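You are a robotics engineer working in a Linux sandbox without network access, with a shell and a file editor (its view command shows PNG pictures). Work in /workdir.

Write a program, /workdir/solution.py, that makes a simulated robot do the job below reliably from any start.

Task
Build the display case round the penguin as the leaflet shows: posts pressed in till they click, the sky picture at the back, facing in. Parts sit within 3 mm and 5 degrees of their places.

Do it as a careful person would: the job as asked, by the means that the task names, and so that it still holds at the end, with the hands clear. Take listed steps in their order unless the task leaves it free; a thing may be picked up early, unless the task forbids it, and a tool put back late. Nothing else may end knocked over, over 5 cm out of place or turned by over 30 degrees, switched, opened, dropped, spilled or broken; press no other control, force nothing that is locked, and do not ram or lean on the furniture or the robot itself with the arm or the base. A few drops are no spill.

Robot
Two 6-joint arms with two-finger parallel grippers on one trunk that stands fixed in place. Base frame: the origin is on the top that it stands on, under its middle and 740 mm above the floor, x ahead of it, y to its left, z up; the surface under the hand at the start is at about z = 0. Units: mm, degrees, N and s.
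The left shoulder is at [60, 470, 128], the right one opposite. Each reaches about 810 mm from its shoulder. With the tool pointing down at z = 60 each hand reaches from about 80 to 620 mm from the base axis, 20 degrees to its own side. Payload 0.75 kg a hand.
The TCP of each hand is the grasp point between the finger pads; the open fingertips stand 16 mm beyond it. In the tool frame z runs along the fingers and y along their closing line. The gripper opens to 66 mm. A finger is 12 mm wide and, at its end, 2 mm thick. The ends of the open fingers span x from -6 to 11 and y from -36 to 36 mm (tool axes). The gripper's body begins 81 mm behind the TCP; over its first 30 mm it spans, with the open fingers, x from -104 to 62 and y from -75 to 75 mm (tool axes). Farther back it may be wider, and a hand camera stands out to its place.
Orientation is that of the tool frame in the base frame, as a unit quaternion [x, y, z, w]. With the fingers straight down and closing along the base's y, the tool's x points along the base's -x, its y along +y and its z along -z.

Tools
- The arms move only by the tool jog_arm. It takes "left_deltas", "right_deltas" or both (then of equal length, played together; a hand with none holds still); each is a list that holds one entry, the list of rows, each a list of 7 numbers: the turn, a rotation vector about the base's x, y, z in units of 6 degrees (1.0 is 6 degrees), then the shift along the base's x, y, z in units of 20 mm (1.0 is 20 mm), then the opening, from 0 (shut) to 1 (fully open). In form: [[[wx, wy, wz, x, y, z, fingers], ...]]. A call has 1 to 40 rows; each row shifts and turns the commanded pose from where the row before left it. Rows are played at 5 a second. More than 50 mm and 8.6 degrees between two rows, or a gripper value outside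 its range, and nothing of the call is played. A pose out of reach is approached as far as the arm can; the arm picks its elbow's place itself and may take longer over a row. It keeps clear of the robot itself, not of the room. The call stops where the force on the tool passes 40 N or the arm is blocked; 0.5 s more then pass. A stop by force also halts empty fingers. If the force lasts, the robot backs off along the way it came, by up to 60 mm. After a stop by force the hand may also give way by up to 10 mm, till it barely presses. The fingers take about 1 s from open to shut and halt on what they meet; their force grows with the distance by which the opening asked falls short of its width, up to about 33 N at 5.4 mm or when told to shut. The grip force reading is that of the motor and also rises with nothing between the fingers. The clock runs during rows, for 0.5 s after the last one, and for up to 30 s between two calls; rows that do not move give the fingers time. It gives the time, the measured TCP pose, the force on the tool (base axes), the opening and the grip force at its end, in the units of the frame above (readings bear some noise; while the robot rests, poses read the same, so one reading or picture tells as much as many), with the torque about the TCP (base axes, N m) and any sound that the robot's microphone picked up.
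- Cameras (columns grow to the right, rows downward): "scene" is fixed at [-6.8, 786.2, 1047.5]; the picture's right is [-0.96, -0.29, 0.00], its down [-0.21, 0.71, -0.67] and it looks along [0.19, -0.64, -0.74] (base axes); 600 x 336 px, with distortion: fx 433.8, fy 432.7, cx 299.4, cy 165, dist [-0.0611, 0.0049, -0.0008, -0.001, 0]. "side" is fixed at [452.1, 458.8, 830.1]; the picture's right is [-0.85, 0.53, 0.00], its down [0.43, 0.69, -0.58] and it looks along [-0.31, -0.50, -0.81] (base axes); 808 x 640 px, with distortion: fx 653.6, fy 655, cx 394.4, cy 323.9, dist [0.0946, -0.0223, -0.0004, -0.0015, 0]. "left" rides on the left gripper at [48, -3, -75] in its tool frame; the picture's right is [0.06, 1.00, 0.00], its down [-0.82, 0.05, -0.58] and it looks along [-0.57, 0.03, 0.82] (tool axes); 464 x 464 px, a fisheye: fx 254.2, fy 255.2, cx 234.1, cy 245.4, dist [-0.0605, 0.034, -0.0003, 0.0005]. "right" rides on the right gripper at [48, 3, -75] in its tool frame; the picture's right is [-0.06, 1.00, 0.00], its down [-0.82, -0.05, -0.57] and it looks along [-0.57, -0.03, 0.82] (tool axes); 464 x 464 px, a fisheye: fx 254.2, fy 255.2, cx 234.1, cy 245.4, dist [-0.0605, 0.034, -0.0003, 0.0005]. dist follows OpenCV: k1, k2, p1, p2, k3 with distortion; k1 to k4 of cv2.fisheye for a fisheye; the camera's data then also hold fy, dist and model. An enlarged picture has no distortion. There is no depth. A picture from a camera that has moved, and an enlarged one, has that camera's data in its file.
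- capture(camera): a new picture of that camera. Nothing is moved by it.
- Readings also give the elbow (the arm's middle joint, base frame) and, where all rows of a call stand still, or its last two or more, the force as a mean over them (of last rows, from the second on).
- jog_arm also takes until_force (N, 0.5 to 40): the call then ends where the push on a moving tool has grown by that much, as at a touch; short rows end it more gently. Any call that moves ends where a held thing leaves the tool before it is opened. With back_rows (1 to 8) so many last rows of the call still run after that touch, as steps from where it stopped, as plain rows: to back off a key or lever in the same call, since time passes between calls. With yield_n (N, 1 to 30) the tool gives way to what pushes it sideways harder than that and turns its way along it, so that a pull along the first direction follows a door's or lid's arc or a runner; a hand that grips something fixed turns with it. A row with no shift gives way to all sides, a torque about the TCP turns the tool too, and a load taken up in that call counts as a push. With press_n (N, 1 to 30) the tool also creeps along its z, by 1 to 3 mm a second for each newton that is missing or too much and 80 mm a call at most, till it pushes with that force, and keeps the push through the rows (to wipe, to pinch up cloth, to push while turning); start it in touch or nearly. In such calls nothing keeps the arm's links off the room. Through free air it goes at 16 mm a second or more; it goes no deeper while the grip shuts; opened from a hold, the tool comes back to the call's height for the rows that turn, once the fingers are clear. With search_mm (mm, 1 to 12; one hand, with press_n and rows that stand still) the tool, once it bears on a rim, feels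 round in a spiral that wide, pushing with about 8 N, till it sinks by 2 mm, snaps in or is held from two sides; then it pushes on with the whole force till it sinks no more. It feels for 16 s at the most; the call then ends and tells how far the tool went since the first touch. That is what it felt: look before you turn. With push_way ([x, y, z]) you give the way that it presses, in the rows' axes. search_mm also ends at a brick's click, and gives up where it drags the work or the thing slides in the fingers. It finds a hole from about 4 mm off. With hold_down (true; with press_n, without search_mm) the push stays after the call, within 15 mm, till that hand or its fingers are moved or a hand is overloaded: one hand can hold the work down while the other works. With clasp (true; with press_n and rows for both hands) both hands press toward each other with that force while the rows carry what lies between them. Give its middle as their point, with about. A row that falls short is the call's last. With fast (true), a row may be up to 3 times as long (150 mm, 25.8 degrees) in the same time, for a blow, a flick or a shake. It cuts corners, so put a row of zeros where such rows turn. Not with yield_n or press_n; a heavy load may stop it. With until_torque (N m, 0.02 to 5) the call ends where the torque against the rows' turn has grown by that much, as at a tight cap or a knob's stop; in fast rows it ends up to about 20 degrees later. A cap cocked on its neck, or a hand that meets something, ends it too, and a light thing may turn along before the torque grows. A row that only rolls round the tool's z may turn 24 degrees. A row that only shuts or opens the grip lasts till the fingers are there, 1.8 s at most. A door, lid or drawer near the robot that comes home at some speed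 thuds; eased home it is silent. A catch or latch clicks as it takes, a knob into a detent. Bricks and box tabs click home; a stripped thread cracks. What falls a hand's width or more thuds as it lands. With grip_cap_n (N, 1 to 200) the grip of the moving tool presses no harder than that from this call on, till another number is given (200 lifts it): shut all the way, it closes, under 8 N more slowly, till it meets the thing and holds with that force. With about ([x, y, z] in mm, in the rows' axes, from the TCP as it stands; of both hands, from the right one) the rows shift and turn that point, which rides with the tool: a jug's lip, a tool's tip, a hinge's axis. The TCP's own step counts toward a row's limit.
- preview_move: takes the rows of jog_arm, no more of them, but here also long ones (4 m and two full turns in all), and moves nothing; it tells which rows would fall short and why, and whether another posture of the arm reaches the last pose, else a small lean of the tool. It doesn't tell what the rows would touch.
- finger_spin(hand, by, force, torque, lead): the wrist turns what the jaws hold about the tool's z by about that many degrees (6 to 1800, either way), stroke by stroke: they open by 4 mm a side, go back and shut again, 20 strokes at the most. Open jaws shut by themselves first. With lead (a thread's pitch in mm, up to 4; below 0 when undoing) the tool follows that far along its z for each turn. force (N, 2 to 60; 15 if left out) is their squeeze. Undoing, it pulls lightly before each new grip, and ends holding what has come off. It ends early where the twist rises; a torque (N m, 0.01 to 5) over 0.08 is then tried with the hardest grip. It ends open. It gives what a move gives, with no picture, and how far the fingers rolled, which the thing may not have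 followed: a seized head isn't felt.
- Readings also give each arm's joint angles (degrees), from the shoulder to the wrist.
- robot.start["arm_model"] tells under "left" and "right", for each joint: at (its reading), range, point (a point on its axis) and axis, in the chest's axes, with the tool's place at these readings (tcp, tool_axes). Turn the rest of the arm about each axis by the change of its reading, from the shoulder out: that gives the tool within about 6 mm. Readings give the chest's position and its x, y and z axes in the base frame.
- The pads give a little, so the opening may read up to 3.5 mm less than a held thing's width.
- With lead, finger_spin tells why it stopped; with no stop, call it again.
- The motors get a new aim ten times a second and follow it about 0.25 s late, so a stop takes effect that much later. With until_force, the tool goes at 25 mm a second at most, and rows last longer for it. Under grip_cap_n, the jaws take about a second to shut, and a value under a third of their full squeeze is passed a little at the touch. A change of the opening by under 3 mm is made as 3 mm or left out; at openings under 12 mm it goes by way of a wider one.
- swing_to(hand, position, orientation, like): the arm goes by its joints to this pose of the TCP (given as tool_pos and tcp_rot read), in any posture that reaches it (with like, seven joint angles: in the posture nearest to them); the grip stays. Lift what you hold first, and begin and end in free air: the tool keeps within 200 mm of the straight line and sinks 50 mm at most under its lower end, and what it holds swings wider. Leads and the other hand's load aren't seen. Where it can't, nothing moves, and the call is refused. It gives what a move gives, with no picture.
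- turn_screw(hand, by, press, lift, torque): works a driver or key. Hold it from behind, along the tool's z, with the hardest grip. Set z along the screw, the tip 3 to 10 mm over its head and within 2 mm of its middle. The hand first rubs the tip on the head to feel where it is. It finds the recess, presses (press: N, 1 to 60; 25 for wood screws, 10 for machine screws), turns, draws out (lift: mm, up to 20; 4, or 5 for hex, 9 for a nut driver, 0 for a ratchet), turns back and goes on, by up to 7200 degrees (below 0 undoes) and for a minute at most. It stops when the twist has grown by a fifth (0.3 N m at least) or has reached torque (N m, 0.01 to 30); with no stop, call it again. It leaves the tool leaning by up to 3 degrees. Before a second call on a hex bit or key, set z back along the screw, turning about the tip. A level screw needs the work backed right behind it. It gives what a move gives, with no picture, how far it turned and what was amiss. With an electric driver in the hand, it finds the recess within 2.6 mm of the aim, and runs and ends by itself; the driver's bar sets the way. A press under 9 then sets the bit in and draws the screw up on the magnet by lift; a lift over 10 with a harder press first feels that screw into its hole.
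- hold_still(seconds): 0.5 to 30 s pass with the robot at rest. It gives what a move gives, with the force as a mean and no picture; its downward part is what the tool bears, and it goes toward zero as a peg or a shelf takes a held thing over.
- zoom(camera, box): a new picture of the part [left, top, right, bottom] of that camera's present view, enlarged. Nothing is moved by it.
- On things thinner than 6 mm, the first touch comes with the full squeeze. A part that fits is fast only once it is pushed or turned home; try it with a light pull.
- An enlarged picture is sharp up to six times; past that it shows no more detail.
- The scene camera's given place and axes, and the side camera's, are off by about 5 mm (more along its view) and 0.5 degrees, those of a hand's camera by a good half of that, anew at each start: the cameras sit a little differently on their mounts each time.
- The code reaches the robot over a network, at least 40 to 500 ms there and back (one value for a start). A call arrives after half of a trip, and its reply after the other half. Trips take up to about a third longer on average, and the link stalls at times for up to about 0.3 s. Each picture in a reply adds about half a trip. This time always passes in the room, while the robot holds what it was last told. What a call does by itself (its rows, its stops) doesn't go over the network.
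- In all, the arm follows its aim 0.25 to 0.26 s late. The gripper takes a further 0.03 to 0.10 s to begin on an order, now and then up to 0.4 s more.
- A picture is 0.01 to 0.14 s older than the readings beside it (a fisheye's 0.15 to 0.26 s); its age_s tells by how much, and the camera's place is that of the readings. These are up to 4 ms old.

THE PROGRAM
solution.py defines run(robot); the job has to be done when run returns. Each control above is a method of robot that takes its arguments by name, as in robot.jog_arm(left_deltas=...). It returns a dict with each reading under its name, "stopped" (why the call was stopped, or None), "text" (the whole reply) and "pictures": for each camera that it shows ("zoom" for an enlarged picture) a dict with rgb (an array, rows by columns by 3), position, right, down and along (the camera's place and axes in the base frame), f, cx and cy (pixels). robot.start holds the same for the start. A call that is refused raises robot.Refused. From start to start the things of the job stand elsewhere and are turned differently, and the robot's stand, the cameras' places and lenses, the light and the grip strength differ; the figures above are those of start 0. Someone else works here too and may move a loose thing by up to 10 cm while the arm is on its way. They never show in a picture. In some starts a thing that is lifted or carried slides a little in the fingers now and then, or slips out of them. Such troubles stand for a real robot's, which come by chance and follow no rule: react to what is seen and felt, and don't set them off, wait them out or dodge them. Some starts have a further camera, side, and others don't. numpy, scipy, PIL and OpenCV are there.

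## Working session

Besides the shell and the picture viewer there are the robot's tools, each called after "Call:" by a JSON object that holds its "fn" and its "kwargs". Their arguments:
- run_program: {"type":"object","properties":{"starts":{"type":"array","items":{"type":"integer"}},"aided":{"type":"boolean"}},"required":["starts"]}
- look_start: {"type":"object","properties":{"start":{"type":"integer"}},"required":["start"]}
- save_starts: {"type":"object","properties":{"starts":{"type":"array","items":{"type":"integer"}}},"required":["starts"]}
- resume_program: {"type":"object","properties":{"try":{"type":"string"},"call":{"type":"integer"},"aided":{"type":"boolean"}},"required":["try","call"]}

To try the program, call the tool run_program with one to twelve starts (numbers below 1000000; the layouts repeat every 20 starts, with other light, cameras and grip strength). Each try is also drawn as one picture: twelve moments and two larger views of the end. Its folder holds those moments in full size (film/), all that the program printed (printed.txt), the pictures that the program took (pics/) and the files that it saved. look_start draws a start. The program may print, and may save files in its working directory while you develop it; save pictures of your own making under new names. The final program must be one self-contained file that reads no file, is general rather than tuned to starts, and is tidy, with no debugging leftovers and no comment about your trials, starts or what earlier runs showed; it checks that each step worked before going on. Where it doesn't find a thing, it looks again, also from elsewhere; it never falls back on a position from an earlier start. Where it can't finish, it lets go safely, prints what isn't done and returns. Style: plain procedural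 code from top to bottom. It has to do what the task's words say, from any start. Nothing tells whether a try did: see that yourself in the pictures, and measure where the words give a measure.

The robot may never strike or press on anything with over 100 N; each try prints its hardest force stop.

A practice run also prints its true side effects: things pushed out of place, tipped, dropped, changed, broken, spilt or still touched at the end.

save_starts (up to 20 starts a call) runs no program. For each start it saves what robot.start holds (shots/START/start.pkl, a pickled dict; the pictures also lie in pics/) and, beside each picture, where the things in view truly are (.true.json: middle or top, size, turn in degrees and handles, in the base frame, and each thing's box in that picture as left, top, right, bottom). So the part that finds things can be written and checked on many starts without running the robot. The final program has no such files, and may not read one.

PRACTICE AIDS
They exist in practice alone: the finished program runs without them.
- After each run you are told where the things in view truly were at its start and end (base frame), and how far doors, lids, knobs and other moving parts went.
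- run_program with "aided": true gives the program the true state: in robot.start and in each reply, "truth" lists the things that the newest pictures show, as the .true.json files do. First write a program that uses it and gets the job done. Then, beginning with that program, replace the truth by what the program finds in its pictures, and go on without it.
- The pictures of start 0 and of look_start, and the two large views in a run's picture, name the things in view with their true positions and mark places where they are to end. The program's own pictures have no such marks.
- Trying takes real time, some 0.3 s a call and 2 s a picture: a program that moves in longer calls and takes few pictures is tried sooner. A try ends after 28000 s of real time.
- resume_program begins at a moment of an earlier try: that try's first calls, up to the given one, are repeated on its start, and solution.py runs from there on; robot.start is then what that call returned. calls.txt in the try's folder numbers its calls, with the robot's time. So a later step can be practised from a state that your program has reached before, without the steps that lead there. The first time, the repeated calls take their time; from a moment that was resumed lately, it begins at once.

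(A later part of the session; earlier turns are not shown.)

```bash
cd /workdir; mkdir -p dev; cat > dev/common.py <<'E'
import json,glob,pickle,numpy as np
def truth(s):
    T={}
    for f in sorted(glob.glob(f'/workdir/shots/{s}/pics/*.true.json')):
        for t in json.load(open(f))['things']:
            t={k:v for k,v in t.items() if k!='box'}
            T[json.dumps(t)]=t
    return list(T.values())
def start(s):
    return pickle.load(open(f'/workdir/shots/{s}/start.pkl','rb'))
E
python3 -c "
import sys; sys.path.insert(0,'dev')
from common import *
for s in range(20):
    T=truth(s); d=start(s)
    print('==',s, 'chest',d['chest position'], 'scene',d['pictures']['scene']['position'],d['pictures']['scene']['rgb'].shape,'side',d['pictures']['side']['position'],d['pictures']['side']['rgb'].shape,d['pictures']['left']['rgb'].shape, d['arm_model']['left']['point'][1])
    g={}
    for t in T: g.setdefault(t['name'],[]).append((t['centre'],t['yaw'],t['size']))
    for k in sorted(g):
        print('   ',k,[ (c[0],c[1],c[2],y) for c,y,sz in g[k]], g[k][0][2])
"
```

```text
== 0 chest [0.1, -0.0, 128.0] scene [  -6.8  786.2 1047.5] (336, 600, 3) side [452.1 458.8 830.1] (640, 808, 3) (464, 464, 3) [60.0, 470.0, 0.0]
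    blue work board [(295.0, 0.0, 16.0, -90.0)] [680.0, 300.0, 31.0]
    case lid [(154.0, 174.0, 22.0, 0.0)] [132.0, 132.0, 26.0]
    clear pane [(310.0, -215.0, 68.0, -90.0), (250.0, -215.0, 68.0, -90.0), (190.0, -215.0, 68.0, -90.0)] [96.0, 3.0, 109.0]
    display case leaflet [(577.0, 21.0, 133.0, -92.0)] [420.0, 193.0, 265.0]
    grooved corner post [(355.0, 290.0, 75.0, -90.0), (355.0, 235.0, 75.0, -90.0), (355.0, 180.0, 75.0, -90.0), (355.0, 125.0, 75.0, -90.0)] [16.0, 16.0, 131.0]
    penguin plinth [(275.0, 0.0, 54.0, -90.0)] [132.0, 132.0, 89.0]
    sky pane [(370.0, -215.0, 68.0, -90.0)] [96.0, 3.0, 109.0]
== 1 chest [-0.2, -0.1, 128.0] scene [ -96.4 -826.9  886.7] (336, 600, 3) side [ 560.6 -582.1  637.2] (640, 808, 3) (464, 464, 3) [60.0, 470.0, 0.0]
    blue work board [(345.0, 50.0, 16.0, -90.0)] [680.0, 300.0, 31.0]
    case lid [(256.0, 329.0, 22.0, -93.0)] [132.0, 132.0, 26.0]
    clay doughnut [(290.0, 630.0, 9.0, 90.0)] [40.0, 39.0, 18.0]
    clear pane [(360.0, -165.0, 68.0, -90.0), (300.0, -165.0, 68.0, -90.0), (240.0, -165.0, 68.0, -90.0)] [96.0, 3.0, 109.0]
    display case leaflet [(634.0, -26.0, 133.0, -90.0)] [420.0, 193.0, 265.0]
    grooved corner post [(405.0, 340.0, 75.0, -90.0), (405.0, 285.0, 75.0, -90.0), (405.0, 230.0, 75.0, -90.0), (405.0, 175.0, 75.0, -90.0)] [16.0, 16.0, 131.0]
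    penguin plinth [(325.0, 50.0, 54.0, -90.0)] [132.0, 132.0, 89.0]
    sky pane [(420.0, -165.0, 68.0, -90.0)] [96.0, 3.0, 109.0]
== 2 chest [-0.0, 0.0, 127.9] scene [-125.2 -417.9  769.5] (336, 600, 3) side [ -766.2 -1185.9  1526.6] (640, 808, 3) (464, 464, 3) [60.0, 470.0, 0.0]
    blue work board [(295.0, 0.0, 16.0, -90.0)] [680.0, 300.0, 31.0]
    case lid [(248.0, 233.0, 22.0, 88.0)] [132.0, 132.0, 26.0]
    clear pane [(310.0, -215.0, 68.0, -90.0), (250.0, -215.0, 68.0, -90.0), (190.0, -215.0, 68.0, -90.0)] [96.0, 3.0, 109.0]
    display case leaflet [(574.0, -40.0, 133.0, -87.0)] [420.0, 193.0, 265.0]
    grooved corner post [(355.0, 290.0, 75.0, -90.0), (355.0, 235.0, 75.0, -90.0), (355.0, 180.0, 75.0, -90.0), (355.0, 125.0, 75.0, -90.0)] [16.0, 16.0, 131.0]
    penguin plinth [(275.0, 0.0, 54.0, -90.0)] [132.0, 132.0, 89.0]
    sky pane [(370.0, -215.0, 68.0, -90.0)] [96.0, 3.0, 109.0]
== 3 chest [0.0, -0.2, 128.0] scene [-280.9  428.3  736. ] (336, 600, 3) side [ 557.4 -272.3  870.2] (640, 808, 3) (464, 464, 3) [60.0, 470.0, 0.0]
    blue work board [(295.0, 0.0, 16.0, -90.0)] [680.0, 300.0, 31.0]
    case lid [(152.0, 248.0, 22.0, 100.0)] [132.0, 132.0, 26.0]
    clear pane [(310.0, -215.0, 68.0, -90.0), (250.0, -215.0, 68.0, -90.0), (190.0, -215.0, 68.0, -90.0)] [96.0, 3.0, 109.0]
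    display case leaflet [(580.0, 15.0, 133.0, -87.0)] [420.0, 193.0, 265.0]
    grooved corner post [(355.0, 290.0, 75.0, -90.0), (355.0, 235.0, 75.0, -90.0), (355.0, 180.0, 75.0, -90.0), (355.0, 125.0, 75.0, -90.0)] [16.0, 16.0, 131.0]
    penguin plinth [(275.0, 0.0, 54.0, -90.0)] [132.0, 132.0, 89.0]
    sky pane [(370.0, -215.0, 68.0, -90.0)] [96.0, 3.0, 109.0]
== 4 chest [-0.0, -0.0, 128.0] scene [-276.5  533.6  632.8] (336, 600, 3) side [-235.3 -457.9  632.9] (640, 808, 3) (464, 464, 3) [60.0, 470.0, 0.0]
    blue work board [(295.0, 0.0, 16.0, -90.0)] [680.0, 300.0, 31.0]
    case lid [(247.0, 302.0, 22.0, 169.0)] [132.0, 132.0, 26.0]
    clay doughnut [(240.0, 580.0, 9.0, 90.0)] [40.0, 39.0, 18.0]
    clear pane [(310.0, -215.0, 68.0, -90.0), (250.0, -215.0, 68.0, -90.0), (190.0, -215.0, 68.0, -90.0)] [96.0, 3.0, 109.0]
    display case leaflet [(582.0, 33.0, 133.0, -90.0)] [420.0, 193.0, 265.0]
    grooved corner post [(355.0, 290.0, 75.0, -90.0), (355.0, 235.0, 75.0, -90.0), (355.0, 180.0, 75.0, -90.0), (355.0, 125.0, 75.0, -90.0)] [16.0, 16.0, 131.0]
    penguin plinth [(275.0, 0.0, 54.0, -90.0)] [132.0, 132.0, 89.0]
    sky pane [(370.0, -215.0, 68.0, -90.0)] [96.0, 3.0, 109.0]
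== 5 chest [-0.0, -0.0, 128.2] scene [296.1 803.8 603.2] (336, 600, 3) side [  38.9 -351.   880.2] (640, 808, 3) (464, 464, 3) [60.0, 470.0, 0.0]
    blue work board [(345.0, 50.0, 16.0, -90.0)] [680.0, 300.0, 31.0]
    case lid [(221.0, 277.0, 22.0, -37.0)] [132.0, 132.0, 26.0]
    clear pane [(360.0, -165.0, 68.0, -90.0), (300.0, -165.0, 68.0, -90.0), (240.0, -165.0, 68.0, -90.0)] [96.0, 3.0, 109.0]
    display case leaflet [(621.0, -9.0, 133.0, -93.0)] [420.0, 193.0, 265.0]
    grooved corner post [(405.0, 340.0, 75.0, -90.0), (405.0, 285.0, 75.0, -90.0), (405.0, 230.0, 75.0, -90.0), (405.0, 175.0, 75.0, -90.0)] [16.0, 16.0, 131.0]
    penguin plinth [(325.0, 50.0, 54.0, -90.0)] [132.0, 132.0, 89.0]
    sky pane [(420.0, -165.0, 68.0, -90.0)] [96.0, 3.0, 109.0]
== 6 chest [-0.0, -0.0, 127.8] scene [ -538.7 -1100.3   999.7] (336, 600, 3) side [-1044.2 -1899.4  1561.7] (640, 808, 3) (464, 464, 3) [60.0, 470.0, 0.0]
    blue work board [(295.0, 0.0, 16.0, -90.0)] [680.0, 300.0, 31.0]
    case lid [(147.0, 248.0, 22.0, -118.0)] [132.0, 132.0, 26.0]
    clear pane [(310.0, -215.0, 68.0, -90.0), (250.0, -215.0, 68.0, -90.0), (190.0, -215.0, 68.0, -90.0)] [96.0, 3.0, 109.0]
    display case leaflet [(564.0, 66.0, 133.0, -90.0)] [420.0, 193.0, 265.0]
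    grooved corner post [(355.0, 290.0, 75.0, -90.0), (355.0, 235.0, 75.0, -90.0), (355.0, 180.0, 75.0, -90.0), (355.0, 125.0, 75.0, -90.0)] [16.0, 16.0, 131.0]
    penguin plinth [(275.0, 0.0, 54.0, -90.0)] [132.0, 132.0, 89.0]
    sky pane [(370.0, -215.0, 68.0, -90.0)] [96.0, 3.0, 109.0]
== 7 chest [-0.1, 0.0, 128.0] scene [-16.9 793.  992.3] (336, 600, 3) side [-1015.  -1178.2  1299.3] (640, 808, 3) (464, 464, 3) [60.0, 470.0, 0.0]
    blue work board [(345.0, -50.0, 16.0, -90.0)] [680.0, 300.0, 31.0]
    case lid [(263.0, 218.0, 22.0, 65.0)] [132.0, 132.0, 26.0]
    clear pane [(360.0, -265.0, 68.0, -90.0), (300.0, -265.0, 68.0, -90.0), (240.0, -265.0, 68.0, -90.0)] [96.0, 3.0, 109.0]
    display case leaflet [(628.0, 3.0, 133.0, -91.0)] [420.0, 193.0, 265.0]
    grooved corner post [(405.0, 240.0, 75.0, -90.0), (405.0, 185.0, 75.0, -90.0), (405.0, 130.0, 75.0, -90.0), (405.0, 75.0, 75.0, -90.0)] [16.0, 16.0, 131.0]
    penguin plinth [(325.0, -50.0, 54.0, -90.0)] [132.0, 132.0, 89.0]
    sky pane [(420.0, -265.0, 68.0, -90.0)] [96.0, 3.0, 109.0]
== 8 chest [-0.2, 0.0, 128.0] scene [ 499.5 -280.3  864.9] (336, 600, 3) side [ 60.7 133.9 996.7] (640, 808, 3) (464, 464, 3) [60.0, 470.0, 0.0]
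    blue work board [(295.0, 50.0, 16.0, -90.0)] [680.0, 300.0, 31.0]
    case lid [(228.0, 353.0, 22.0, 89.0)] [132.0, 132.0, 26.0]
    clay doughnut [(240.0, 630.0, 9.0, 90.0)] [40.0, 39.0, 18.0]
    clear pane [(310.0, -165.0, 68.0, -90.0), (250.0, -165.0, 68.0, -90.0), (190.0, -165.0, 68.0, -90.0)] [96.0, 3.0, 109.0]
    display case leaflet [(576.0, 70.0, 133.0, -89.0)] [420.0, 193.0, 265.0]
    grooved corner post [(355.0, 340.0, 75.0, -90.0), (355.0, 285.0, 75.0, -90.0), (355.0, 230.0, 75.0, -90.0), (355.0, 175.0, 75.0, -90.0)] [16.0, 16.0, 131.0]
    penguin plinth [(275.0, 50.0, 54.0, -90.0)] [132.0, 132.0, 89.0]
    sky pane [(370.0, -165.0, 68.0, -90.0)] [96.0, 3.0, 109.0]
== 9 chest [-0.0, 0.1, 128.0] scene [ -303.1 -1026.1  1257.6] (336, 600, 3) side [ 483.4 -780.9  988.4] (640, 808, 3) (464, 464, 3) [60.0, 470.0, 0.0]
    blue work board [(295.0, 0.0, 16.0, -90.0)] [680.0, 300.0, 31.0]
    case lid [(137.0, 234.0, 21.0, 140.0)] [132.0, 132.0, 26.0]
    clear pane [(310.0, -215.0, 68.0, -90.0), (250.0, -215.0, 68.0, -90.0), (190.0, -215.0, 68.0, -90.0)] [96.0, 3.0, 109.0]
    display case leaflet [(571.0, 7.0, 133.0, -89.0)] [420.0, 193.0, 265.0]
    grooved corner post [(355.0, 290.0, 75.0, -90.0), (355.0, 235.0, 75.0, -90.0), (355.0, 180.0, 75.0, -90.0), (355.0, 125.0, 75.0, -90.0)] [16.0, 16.0, 131.0]
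    penguin plinth [(275.0, 0.0, 54.0, -90.0)] [132.0, 132.0, 89.0]
    sky pane [(370.0, -215.0, 68.0, -90.0)] [96.0, 3.0, 109.0]
== 10 chest [-0.1, -0.0, 128.1] scene [-153.6 -391.1  707.5] (336, 600, 3) side [-159.5  881.   928.6] (640, 808, 3) (464, 464, 3) [60.0, 470.0, 0.0]
    blue work board [(345.0, 50.0, 16.0, -90.0)] [680.0, 300.0, 31.0]
    case lid [(237.0, 310.0, 22.0, 174.0)] [132.0, 132.0, 26.0]
    clay doughnut [(290.0, 630.0, 9.0, 90.0)] [40.0, 39.0, 18.0]
    clear pane [(360.0, -165.0, 68.0, -90.0), (300.0, -165.0, 68.0, -90.0), (240.0, -165.0, 68.0, -90.0)] [96.0, 3.0, 109.0]
    display case leaflet [(612.0, 50.0, 133.0, -89.0)] [420.0, 193.0, 265.0]
    grooved corner post [(405.0, 340.0, 75.0, -90.0), (405.0, 285.0, 75.0, -90.0), (405.0, 230.0, 75.0, -90.0), (405.0, 175.0, 75.0, -90.0)] [16.0, 16.0, 131.0]
    penguin plinth [(325.0, 50.0, 54.0, -90.0)] [132.0, 132.0, 89.0]
    sky pane [(420.0, -165.0, 68.0, -90.0)] [96.0, 3.0, 109.0]
== 11 chest [0.1, -0.1, 127.8] scene [108.6 761.1 625.4] (336, 600, 3) side [ 380.4 -411.8  862.3] (640, 808, 3) (464, 464, 3) [60.0, 470.0, 0.0]
    blue work board [(345.0, 50.0, 16.0, -90.0)] [680.0, 300.0, 31.0]
    case lid [(247.0, 271.0, 22.0, -17.0)] [132.0, 132.0, 26.0]
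    clear pane [(360.0, -165.0, 68.0, -90.0), (300.0, -165.0, 68.0, -90.0), (240.0, -165.0, 68.0, -90.0)] [96.0, 3.0, 109.0]
    display case leaflet [(628.0, -30.0, 133.0, -94.0)] [420.0, 193.0, 265.0]
    grooved corner post [(405.0, 340.0, 75.0, -90.0), (405.0, 285.0, 75.0, -90.0), (405.0, 230.0, 75.0, -90.0), (405.0, 175.0, 75.0, -90.0)] [16.0, 16.0, 131.0]
    penguin plinth [(325.0, 50.0, 54.0, -90.0)] [132.0, 132.0, 89.0]
    sky pane [(420.0, -165.0, 68.0, -90.0)] [96.0, 3.0, 109.0]
== 12 chest [-0.0, 0.0, 128.0] scene [-266.2 -519.   584.8] (336, 600, 3) side [-159.9  377.2  815.4] (640, 808, 3) (464, 464, 3) [60.0, 470.0, 0.0]
    blue work board [(295.0, -50.0, 16.0, -90.0)] [680.0, 300.0, 31.0]
    case lid [(229.0, 256.0, 22.0, -1.0)] [132.0, 132.0, 26.0]
    clear pane [(310.0, -265.0, 68.0, -90.0), (250.0, -265.0, 68.0, -90.0), (190.0, -265.0, 68.0, -90.0)] [96.0, 3.0, 109.0]
    display case leaflet [(582.0, -55.0, 133.0, -89.0)] [420.0, 193.0, 265.0]
    grooved corner post [(355.0, 240.0, 75.0, -90.0), (355.0, 185.0, 75.0, -90.0), (355.0, 130.0, 75.0, -90.0), (355.0, 75.0, 75.0, -90.0)] [16.0, 16.0, 131.0]
    penguin plinth [(275.0, -50.0, 54.0, -90.0)] [132.0, 132.0, 89.0]
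    sky pane [(370.0, -265.0, 68.0, -90.0)] [96.0, 3.0, 109.0]
== 13 chest [-0.1, -0.1, 128.2] scene [-342.6 -679.   892.7] (336, 600, 3) side [ -785.2 -1217.9  1462. ] (640, 808, 3) (464, 464, 3) [60.0, 470.0, 0.0]
    blue work board [(295.0, 0.0, 16.0, -90.0)] [680.0, 300.0, 31.0]
    case lid [(248.0, 181.0, 22.0, 91.0)] [132.0, 132.0, 26.0]
    clay doughnut [(240.0, 580.0, 9.0, 90.0)] [40.0, 39.0, 18.0]
    clear pane [(310.0, -215.0, 68.0, -90.0), (250.0, -215.0, 68.0, -90.0), (190.0, -215.0, 68.0, -90.0)] [96.0, 3.0, 109.0]
    display case leaflet [(561.0, -11.0, 133.0, -90.0)] [420.0, 193.0, 265.0]
    grooved corner post [(355.0, 290.0, 75.0, -90.0), (355.0, 235.0, 75.0, -90.0), (355.0, 180.0, 75.0, -90.0), (355.0, 125.0, 75.0, -90.0)] [16.0, 16.0, 131.0]
    penguin plinth [(275.0, 0.0, 54.0, -90.0)] [132.0, 132.0, 89.0]
    sky pane [(370.0, -215.0, 68.0, -90.0)] [96.0, 3.0, 109.0]
== 14 chest [-0.0, -0.0, 128.0] scene [ 589.  -299.2  827.5] (336, 600, 3) side [105.7 530.5 827.6] (640, 808, 3) (464, 464, 3) [60.0, 470.0, 0.0]
    blue work board [(345.0, 50.0, 16.0, -90.0)] [680.0, 300.0, 31.0]
    case lid [(239.0, 232.0, 22.0, 95.0)] [132.0, 132.0, 26.0]
    clear pane [(360.0, -165.0, 68.0, -90.0), (300.0, -165.0, 68.0, -90.0), (240.0, -165.0, 68.0, -90.0)] [96.0, 3.0, 109.0]
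    display case leaflet [(637.0, 78.0, 133.0, -89.0)] [420.0, 193.0, 265.0]
    grooved corner post [(405.0, 340.0, 75.0, -90.0), (405.0, 285.0, 75.0, -90.0), (405.0, 230.0, 75.0, -90.0), (405.0, 175.0, 75.0, -90.0)] [16.0, 16.0, 131.0]
    penguin plinth [(325.0, 50.0, 54.0, -90.0)] [132.0, 132.0, 89.0]
    sky pane [(420.0, -165.0, 68.0, -90.0)] [96.0, 3.0, 109.0]
== 15 chest [-0.1, 0.1, 127.9] scene [ 466.  -953.3  769. ] (336, 600, 3) side [-15.3 -27.3 966.1] (640, 808, 3) (464, 464, 3) [60.0, 470.0, 0.0]
    blue work board [(295.0, 0.0, 16.0, -90.0)] [680.0, 300.0, 31.0]
    case lid [(247.0, 255.0, 22.0, -10.0)] [132.0, 132.0, 26.0]
    clay doughnut [(240.0, 580.0, 9.0, 90.0)] [40.0, 39.0, 18.0]
    clear pane [(310.0, -215.0, 68.0, -90.0), (250.0, -215.0, 68.0, -90.0), (190.0, -215.0, 68.0, -90.0)] [96.0, 3.0, 109.0]
    display case leaflet [(590.0, 2.0, 133.0, -89.0)] [420.0, 193.0, 265.0]
    grooved corner post [(355.0, 290.0, 75.0, -90.0), (355.0, 235.0, 75.0, -90.0), (355.0, 180.0, 75.0, -90.0), (355.0, 125.0, 75.0, -90.0)] [16.0, 16.0, 131.0]
    penguin plinth [(275.0, 0.0, 54.0, -90.0)] [132.0, 132.0, 89.0]
    sky pane [(370.0, -215.0, 68.0, -90.0)] [96.0, 3.0, 109.0]
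== 16 chest [0.1, 0.1, 128.1] scene [562.7 528.  775.7] (336, 600, 3) side [-503.6 -940.7 1281.6] (640, 808, 3) (464, 464, 3) [60.0, 470.0, 0.0]
    blue work board [(295.0, 0.0, 16.0, -90.0)] [680.0, 300.0, 31.0]
    case lid [(148.0, 215.0, 22.0, -15.0)] [132.0, 132.0, 26.0]
    clay doughnut [(240.0, 580.0, 9.0, 90.0)] [40.0, 39.0, 18.0]
    clear pane [(310.0, -215.0, 68.0, -90.0), (250.0, -215.0, 68.0, -90.0), (190.0, -215.0, 68.0, -90.0)] [96.0, 3.0, 109.0]
    display case leaflet [(582.0, -80.0, 133.0, -92.0)] [420.0, 193.0, 265.0]
    grooved corner post [(355.0, 290.0, 75.0, -90.0), (355.0, 235.0, 75.0, -90.0), (355.0, 180.0, 75.0, -90.0), (355.0, 125.0, 75.0, -90.0)] [16.0, 16.0, 131.0]
    penguin plinth [(275.0, 0.0, 54.0, -90.0)] [132.0, 132.0, 89.0]
    sky pane [(370.0, -215.0, 68.0, -90.0)] [96.0, 3.0, 109.0]
== 17 chest [0.1, -0.0, 128.0] scene [ 626.2 1103.3 1291.4] (336, 600, 3) side [ -90.6  716.7 1105.6] (640, 808, 3) (464, 464, 3) [60.0, 470.0, 0.0]
    blue work board [(345.0, 0.0, 16.0, -90.0)] [680.0, 300.0, 31.0]
    case lid [(189.0, 229.0, 21.0, -105.0)] [132.0, 132.0, 26.0]
    clear pane [(360.0, -215.0, 68.0, -90.0), (300.0, -215.0, 68.0, -90.0), (240.0, -215.0, 68.0, -90.0)] [96.0, 3.0, 109.0]
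    display case leaflet [(618.0, -52.0, 133.0, -92.0)] [420.0, 193.0, 265.0]
    grooved corner post [(405.0, 290.0, 75.0, -90.0), (405.0, 235.0, 75.0, -90.0), (405.0, 180.0, 75.0, -90.0), (405.0, 125.0, 75.0, -90.0)] [16.0, 16.0, 131.0]
    penguin plinth [(325.0, 0.0, 54.0, -90.0)] [132.0, 132.0, 89.0]
    sky pane [(420.0, -215.0, 68.0, -90.0)] [96.0, 3.0, 109.0]
== 18 chest [-0.2, -0.1, 127.8] scene [ -799.7 -1279.8  1459.9] (336, 600, 3) side [ 313.1 -894.1  909.9] (640, 808, 3) (464, 464, 3) [60.0, 470.0, 0.0]
    blue work board [(295.0, 0.0, 16.0, -90.0)] [680.0, 300.0, 31.0]
    case lid [(151.0, 177.0, 22.0, -1.0)] [132.0, 132.0, 26.0]
    clay doughnut [(240.0, 580.0, 9.0, 90.0)] [40.0, 39.0, 18.0]
    clear pane [(310.0, -215.0, 68.0, -90.0), (250.0, -215.0, 68.0, -90.0), (190.0, -215.0, 68.0, -90.0)] [96.0, 3.0, 109.0]
    display case leaflet [(571.0, -26.0, 133.0, -93.0)] [420.0, 193.0, 265.0]
    grooved corner post [(355.0, 290.0, 75.0, -90.0), (355.0, 235.0, 75.0, -90.0), (355.0, 180.0, 75.0, -90.0), (355.0, 125.0, 75.0, -90.0)] [16.0, 16.0, 131.0]
    penguin plinth [(275.0, 0.0, 54.0, -90.0)] [132.0, 132.0, 89.0]
    sky pane [(370.0, -215.0, 68.0, -90.0)] [96.0, 3.0, 109.0]
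== 19 chest [0.2, -0.1, 128.0] scene [ 581.6 -517.8  653. ] (336, 600, 3) side [-372.4 -617.6  845.6] (640, 808, 3) (464, 464, 3) [60.0, 470.0, 0.0]
    blue work board [(345.0, 50.0, 16.0, -90.0)] [680.0, 300.0, 31.0]
    case lid [(287.0, 348.0, 22.0, 12.0)] [132.0, 132.0, 26.0]
    clear pane [(360.0, -165.0, 68.0, -90.0), (300.0, -165.0, 68.0, -90.0), (240.0, -165.0, 68.0, -90.0)] [96.0, 3.0, 109.0]
    display case leaflet [(641.0, 57.0, 133.0, -89.0)] [420.0, 193.0, 265.0]
    grooved corner post [(405.0, 340.0, 75.0, -90.0), (405.0, 285.0, 75.0, -90.0), (405.0, 230.0, 75.0, -90.0), (405.0, 175.0, 75.0, -90.0)] [16.0, 16.0, 131.0]
    penguin plinth [(325.0, 50.0, 54.0, -90.0)] [132.0, 132.0, 89.0]
    sky pane [(420.0, -165.0, 68.0, -90.0)] [96.0, 3.0, 109.0]
```

```bash
cd /workdir; python3 -c "
import sys; sys.path.insert(0,'dev')
from common import *
import cv2
for nm in ['scene','side','left','right']:
    ims=[]
    for s in range(20):
        im=start(s)['pictures'][nm]['rgb'][:,:,::-1]
        im=cv2.resize(im,(400,300) if nm in('scene','side') else (400,400),interpolation=cv2.INTER_AREA).copy()
        cv2.putText(im,str(s),(5,25),0,0.9,(0,0,255),2); ims.append(im)
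    cv2.imwrite(f'dev/m_{nm}.png',np.vstack([np.hstack(ims[i*5:i*5+5]) for i in range(4)]))
"
```

```text
(no output)
```

View /workdir/dev/m_right.png

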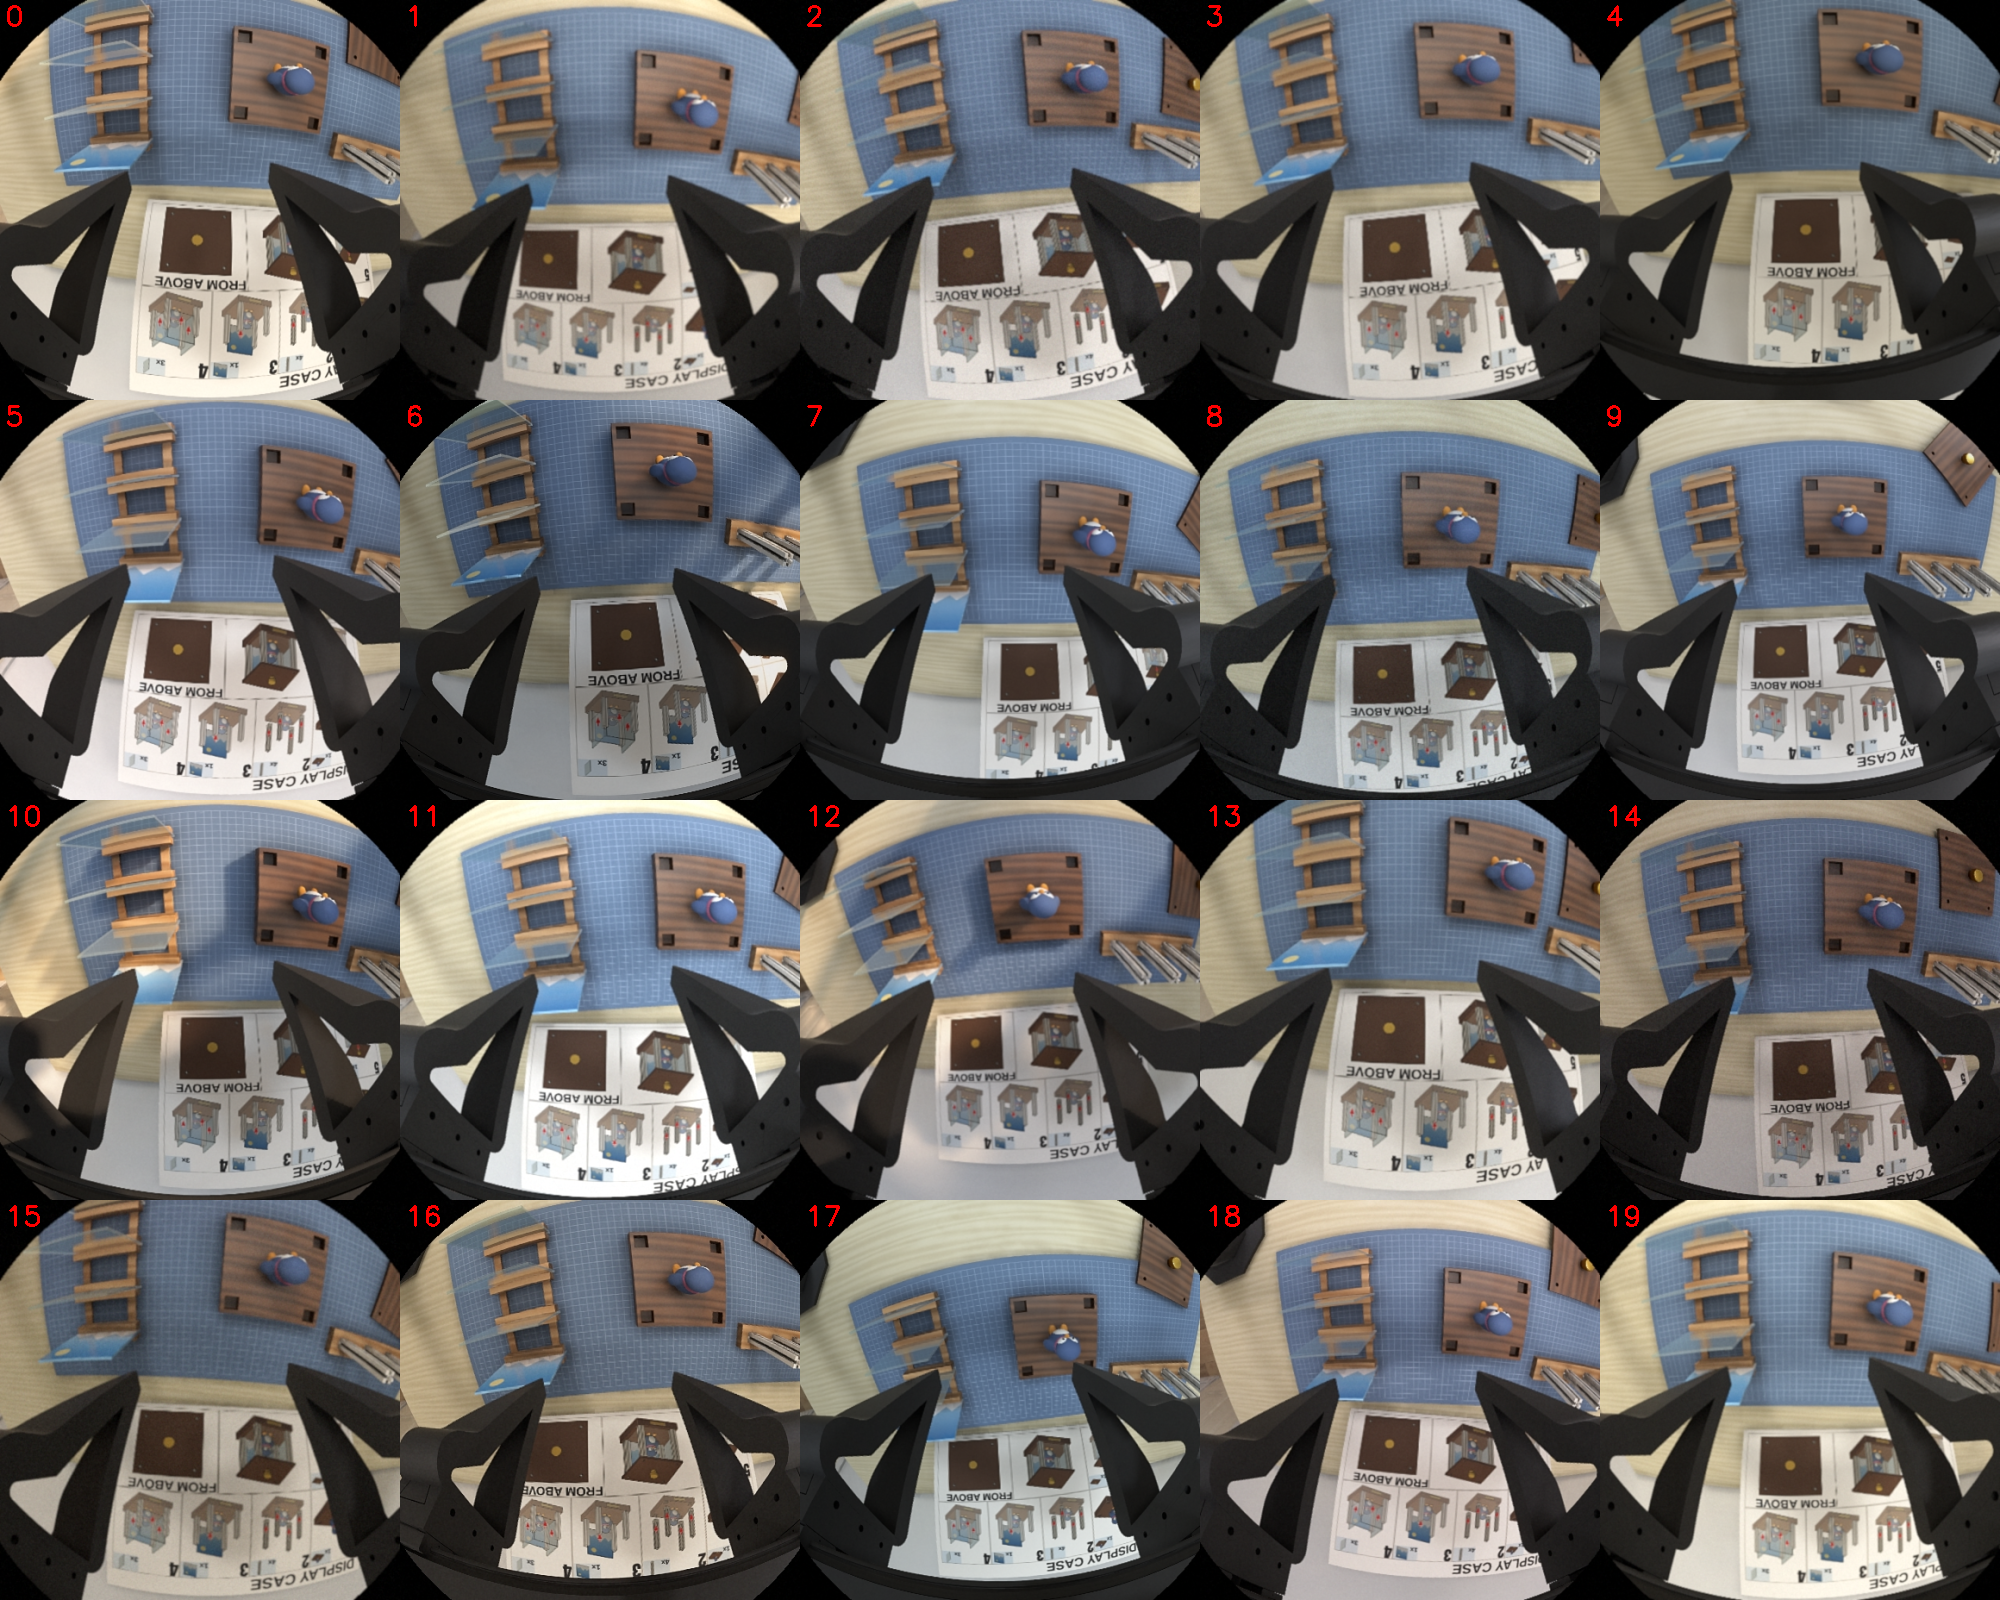

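View /workdir/dev/m_side.png

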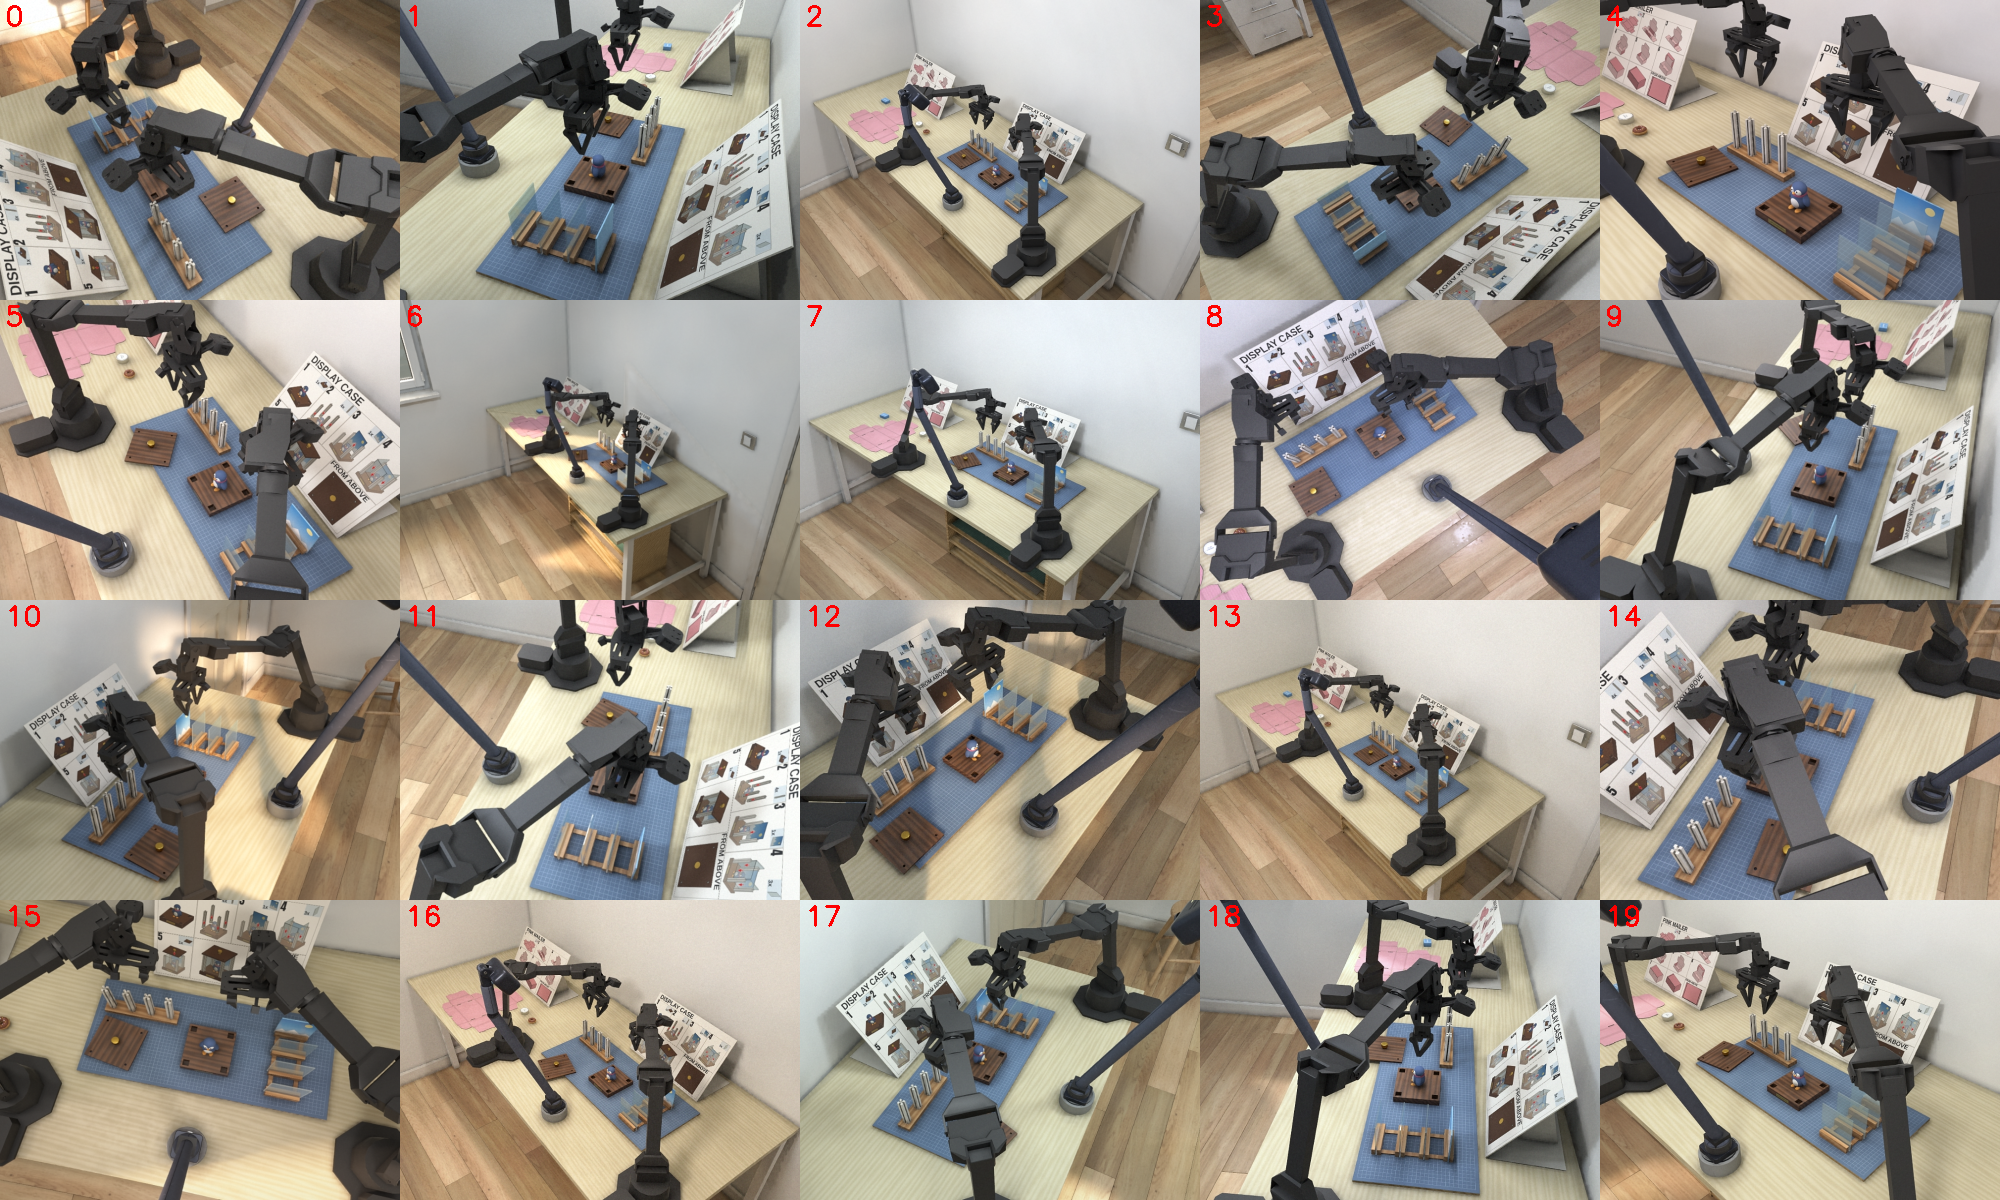

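```bash
cd /workdir; cat > solution.py <<'E'
import numpy as np, cv2, pickle
def save(n,r,k='zoom'):
    p=r['pictures'][k]
    cv2.imwrite(n+'.png',p['rgb'][:,:,::-1])
    print(n,{a:(b.shape if a=='rgb' else b) for a,b in p.items()})
def run(robot):
    print([m for m in dir(robot) if not m.startswith('_')])
    r=robot.jog_arm(left_deltas=[[[0,0,0,-0.5,0.5,0.5,1]]*12],right_deltas=[[[0,0,0,-0.5,-1,0.5,1]]*12])
    print(r['text']); print(r.keys(), r['pictures'].keys())
    r=robot.capture(camera='side'); save('side',r,'side'); print(r['text'])
    r=robot.zoom(camera='side',box=[270,0,570,230]); save('z1',r); print(r['text'])
    r=robot.zoom(camera='side',box=[290,330,450,460]); save('z2',r)
    r=robot.zoom(camera='side',box=[120,220,320,380]); save('z3',r)
    r=robot.zoom(camera='side',box=[560,360,808,600]); save('z4',r)
    r=robot.zoom(camera='side',box=[60,310,240,440]); save('z5',r)
    r=robot.zoom(camera='right',box=[150,50,310,210]); save('z6',r)
E
```

```text
(no output)
```

Call:
{"fn": "run_program", "kwargs": {"starts": [4], "aided": true}}

```text
start 4: the program ran to its end; ended at 5 s after 8 calls; force stops 0; side effects: none; picture: runs/002_start4/film.png
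truly, at the start (base frame, mm): sky pane middle [370.0, -215.0, 68.0], turned -90.0 degrees; clear pane middle [310.0, -215.0, 68.0], turned -90.0 degrees; clear pane middle [250.0, -215.0, 68.0], turned -90.0 degrees; clear pane middle [190.0, -215.0, 68.0], turned -90.0 degrees; case lid middle [247.0, 302.0, 22.0], turned 169.0 degrees; grooved corner post middle [355.0, 290.0, 75.0], turned -90.0 degrees; grooved corner post middle [355.0, 235.0, 75.0], turned -90.0 degrees; grooved corner post middle [355.0, 180.0, 75.0], turned -90.0 degrees; grooved corner post middle [355.0, 125.0, 75.0], turned -90.0 degrees; penguin plinth middle [275.0, 0.0, 54.0], turned -90.0 degrees; blue work board middle [295.0, 0.0, 16.0], turned -90.0 degrees; display case leaflet middle [582.0, 33.0, 133.0], turned -90.0 degrees; clay doughnut middle [240.0, 580.0, 9.0], turned 90.0 degrees
truly, at the end (base frame, mm): sky pane middle [370.0, -215.0, 68.0], turned -90.0 degrees; clear pane middle [310.0, -215.0, 68.0], turned -90.0 degrees; clear pane middle [250.0, -215.0, 68.0], turned -90.0 degrees; clear pane middle [190.0, -215.0, 68.0], turned -90.0 degrees; case lid middle [247.0, 302.0, 22.0], turned 169.0 degrees; grooved corner post middle [355.0, 290.0, 75.0], turned -90.0 degrees; grooved corner post middle [355.0, 235.0, 75.0], turned -90.0 degrees; grooved corner post middle [355.0, 180.0, 75.0], turned -90.0 degrees; grooved corner post middle [355.0, 125.0, 75.0], turned -90.0 degrees; clay doughnut middle [240.0, 580.0, 9.0], turned 90.0 degrees; charm tin middle [250.0, 670.0, 10.0], turned -100.0 degrees
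.0, 0.0], [0.0, 0.0, 1.0]]
dict_keys(['stopped', 'text', 'clock', 'left_tool_pos', 'left_tcp_rot', 'left_wrist_force', 'left_moment', 'left_gripper_width', 'left_grasp_force', 'left_joint angles', 'left_elbow', 'right_tool_pos', 'right_tcp_rot', 'right_wrist_force', 'right_moment', 'right_gripper_width', 'right_grasp_force', 'right_joint angles', 'right_elbow', "left joints allow a turn about the tool's z of", "right joints allow a turn about the tool's z of", 'chest position', 'chest axes', 'truth', 'pictures']) dict_keys([])
side {'position': array([-235.3, -457.9,  632.9]), 'right': array([ 0.6793, -0.7338,  0.    ]), 'down': array([-0.4077, -0.3774, -0.8315]), 'along': array([ 0.6102,  0.5648, -0.5556]), 'f': 851.5, 'cx': 394.4, 'cy': 323.9, 'fy': 853.3, 'dist': array([ 0.0946, -0.0223, -0.0004, -0.0015,  0.    ]), 'model': 'radial', 'age_s': 0.032, 'rgb': (640, 808, 3)}
taken
z1 {'position': array([-235.3, -457.9,  632.9]), 'right': array([ 0.6793, -0.7338,  0.    ]), 'down': array([-0.4077, -0.3774, -0.8315]), 'along': array([ 0.6102,  0.5648, -0.5556]), 'f': 2302.6, 'cx': 335.0, 'cy': 877.0, 'age_s': 0.026, 'rgb': (641, 808, 3)}
2.70 times; it has an f, cx and cy of its own
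z2 {'position': array([-235.3, -457.9,  632.9]), 'right': array([ 0.6793, -0.7338,  0.    ]), 'down': array([-0.4077, -0.3774, -0.8315]), 'along': array([ 0.6102,  0.5648, -0.5556]), 'f': 4219.3, 'cx': 524.2, 'cy': -30.2, 'age_s': 0.03, 'rgb': (641, 808, 3)}
z3 {'position': array([-235.3, -457.9,  632.9]), 'right': array([ 0.6793, -0.7338,  0.    ]), 'down': array([-0.4077, -0.3774, -0.8315]), 'along': array([ 0.6102,  0.5648, -0.5556]), 'f': 3426.9, 'cx': 1099.4, 'cy': 416.0, 'age_s': 0.043, 'rgb': (641, 808, 3)}
z4 {'position': array([-235.3, -457.9,  632.9]), 'right': array([ 0.6793, -0.7338,  0.    ]), 'down': array([-0.4077, -0.3774, -0.8315]), 'along': array([ 0.6102,  0.5648, -0.5556]), 'f': 2305.4, 'cx': -298.5, 'cy': -96.0, 'age_s': 0.024, 'rgb': (641, 808, 3)}
z5 {'position': array([-235.3, -457.9,  632.9]), 'right': array([ 0.6793, -0.7338,  0.    ]), 'down': array([-0.4077, -0.3774, -0.8315]), 'along': array([ 0.6102,  0.5648, -0.5556]), 'f': 3913.7, 'cx': 1513.4, 'cy': 87.2, 'age_s': 0.041, 'rgb': (641, 808, 3)}
z6 {'position': array([ 175.8, -322.2,  433.9]), 'right': array([ 0.0542,  0.9985, -0.0022]), 'down': array([ 0.8197, -0.0432,  0.5711]), 'along': array([ 0.5701, -0.0327, -0.8209]), 'f': 505.0, 'cx': 244.1, 'cy': 534.4, 'age_s': 0.241, 'rgb': (464, 464, 3)}
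```

```bash
cd /workdir; ls -R runs/002_start4 | head -50; cat runs/002_start4/printed.txt | head -30; cat runs/002_start4/calls.txt; ls
```

```text
runs/002_start4:
calls.txt
film
film.png
pics
printed.txt
side.png
solution.py
z1.png
z2.png
z3.png
z4.png
z5.png
z6.png

runs/002_start4/film:
00_0s.png
01_0s.png
02_0s.png
03_0s.png
04_0s.png
05_0s.png
06_5s.png
07_5s.png
08_5s.png
09_5s.png
10_5s.png
11_5s.png

runs/002_start4/pics:
000_left.json
000_left.png
000_right.json
000_right.png
000_scene.json
000_scene.png
000_side.json
000_side.png
002_side.json
002_side.png
003_zoom.json
003_zoom.png
004_zoom.json
004_zoom.png
005_zoom.json
005_zoom.png
006_zoom.json
006_zoom.png
007_zoom.json
007_zoom.png
['Refused', 'start']
clock: 3.0
left_tool_pos: [276.3, 380.1, 350.7]
left_tcp_rot: [0.002, 1.0, 0.005, -0.009]
left_wrist_force: [-0.6, -0.8, -2.2]
left_moment: [-0.08, -0.06, 0.01]
left_gripper_width: 66.0
left_grasp_force: 0.1
left_joint angles: [22.7, -18.2, 0.0, 84.9, -0.2, 114.6, 22.4]
left_elbow: [26.1, 483.9, 432.1]
right_tool_pos: [223.3, -323.2, 358.0]
right_tcp_rot: [-0.004, 1.0, -0.001, -0.002]
right_wrist_force: [2.0, 2.0, 3.4]
right_moment: [0.05, -0.09, 0.0]
right_gripper_width: 66.0
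right_grasp_force: 0.1
right_joint angles: [41.8, -20.9, 0.0, 85.6, 0.1, 115.5, 41.4]
right_elbow: [21.9, -504.2, 429.9]
left joints allow a turn about the tool's z of: [190.0, -150.0]
right joints allow a turn about the tool's z of: [130.0, -210.0]
chest position: [-0.0, -0.0, 128.0]
chest axes: [[1.0, 0.0, 0.0], [0.0, 1.0, 0.0], [0.0, 0.0, 1.0]]
dict_keys(['stopped', 'text', 'clock', 'left_tool_pos', 'left_tcp_rot', 'left_wrist_force', 'left_moment', 'left_gripper_width', 'left_grasp_force', 'left_joint angles', 'left_elbow', 'right_tool_pos', 'right_tcp_rot', 'right_wrist_force', 'right_moment', 'right_gripper_width', 'right_grasp_force', 'right_joint angles', 'right_elbow', "left joints allow a turn about the tool's z of", "right joints allow a turn about the tool's z of", 'chest position', 'chest axes', 'truth', 'pictures']) dict_keys([])
side {'position': array([-235.3, -457.9,  632.9]), 'right': array([ 0.6793, -0.7338,  0.    ]), 'down': array([-0.4077, -0.3774, -0.8315]), 'along': array([ 0.6102,  0.5648, -0.5556]), 'f': 851.5, 'cx': 394.4, 'cy': 323.9, 'fy': 853.3, 'dist': array([ 0.0946, -0.0223, -0.0004, -0.0015,  0.    ]), 'model': 'radial', 'age_s': 0.032, 'rgb': (640, 808, 3)}
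taken
z1 {'position': array([-235.3, -457.9,  632.9]), 'right': array([ 0.6793, -0.7338,  0.    ]), 'down': array([-0.4077, -0.3774, -0.8315]), 'along': array([ 0.6102,  0.5648, -0.5556]), 'f': 2302.6, 'cx': 335.0, 'cy': 877.0, 'age_s': 0.026, 'rgb': (641, 808, 3)}
2.70 times; it has an f, cx and cy of its own
z2 {'position': array([-235.3, -457.9,  632.9]), 'right': array([ 0.6793, -0.7338,  0.    ]), 'down': array([-0.4077, -0.3774, -0.8315]), 'along': array([ 0.6102,  0.5648, -0.5556]), 'f': 4219.3, 'cx': 524.2, 'cy': -30.2, 'age_s': 0.03, 'rgb': (641, 808, 3)}
z3 {'position': array([-235.3, -457.9,  632.9]), 'right': array([ 0.6793, -0.7338,  0.    ]), 'down': array([-0.4077, -0.3774, -0.8315]), 'along': array([ 0.6102,  0.5648, -0.5556]), 'f': 3426.9, 'cx': 1099.4, 'cy': 416.0, 'age_s': 0.043, 'rgb': (641, 808, 3)}
z4 {'position': array([-235.3, -457.9,  632.9]), 'right': array([ 0.6793, -0.7338,  0.    ]), 'down': array([-0.4077, -0.3774, -0.8315]), 'along': array([ 0.6102,  0.5648, -0.5556]), 'f': 2305.4, 'cx': -298.5, 'cy': -96.0, 'age_s': 0.024, 'rgb': (641, 808, 3)}
1 3.0 s jog_arm
2 3.2 s capture
3 3.4 s zoom
4 3.7 s zoom
5 4.0 s zoom
6 4.2 s zoom
7 4.5 s zoom
8 4.8 s zoom
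dev
pics
runs
shots
solution.py
start0
```

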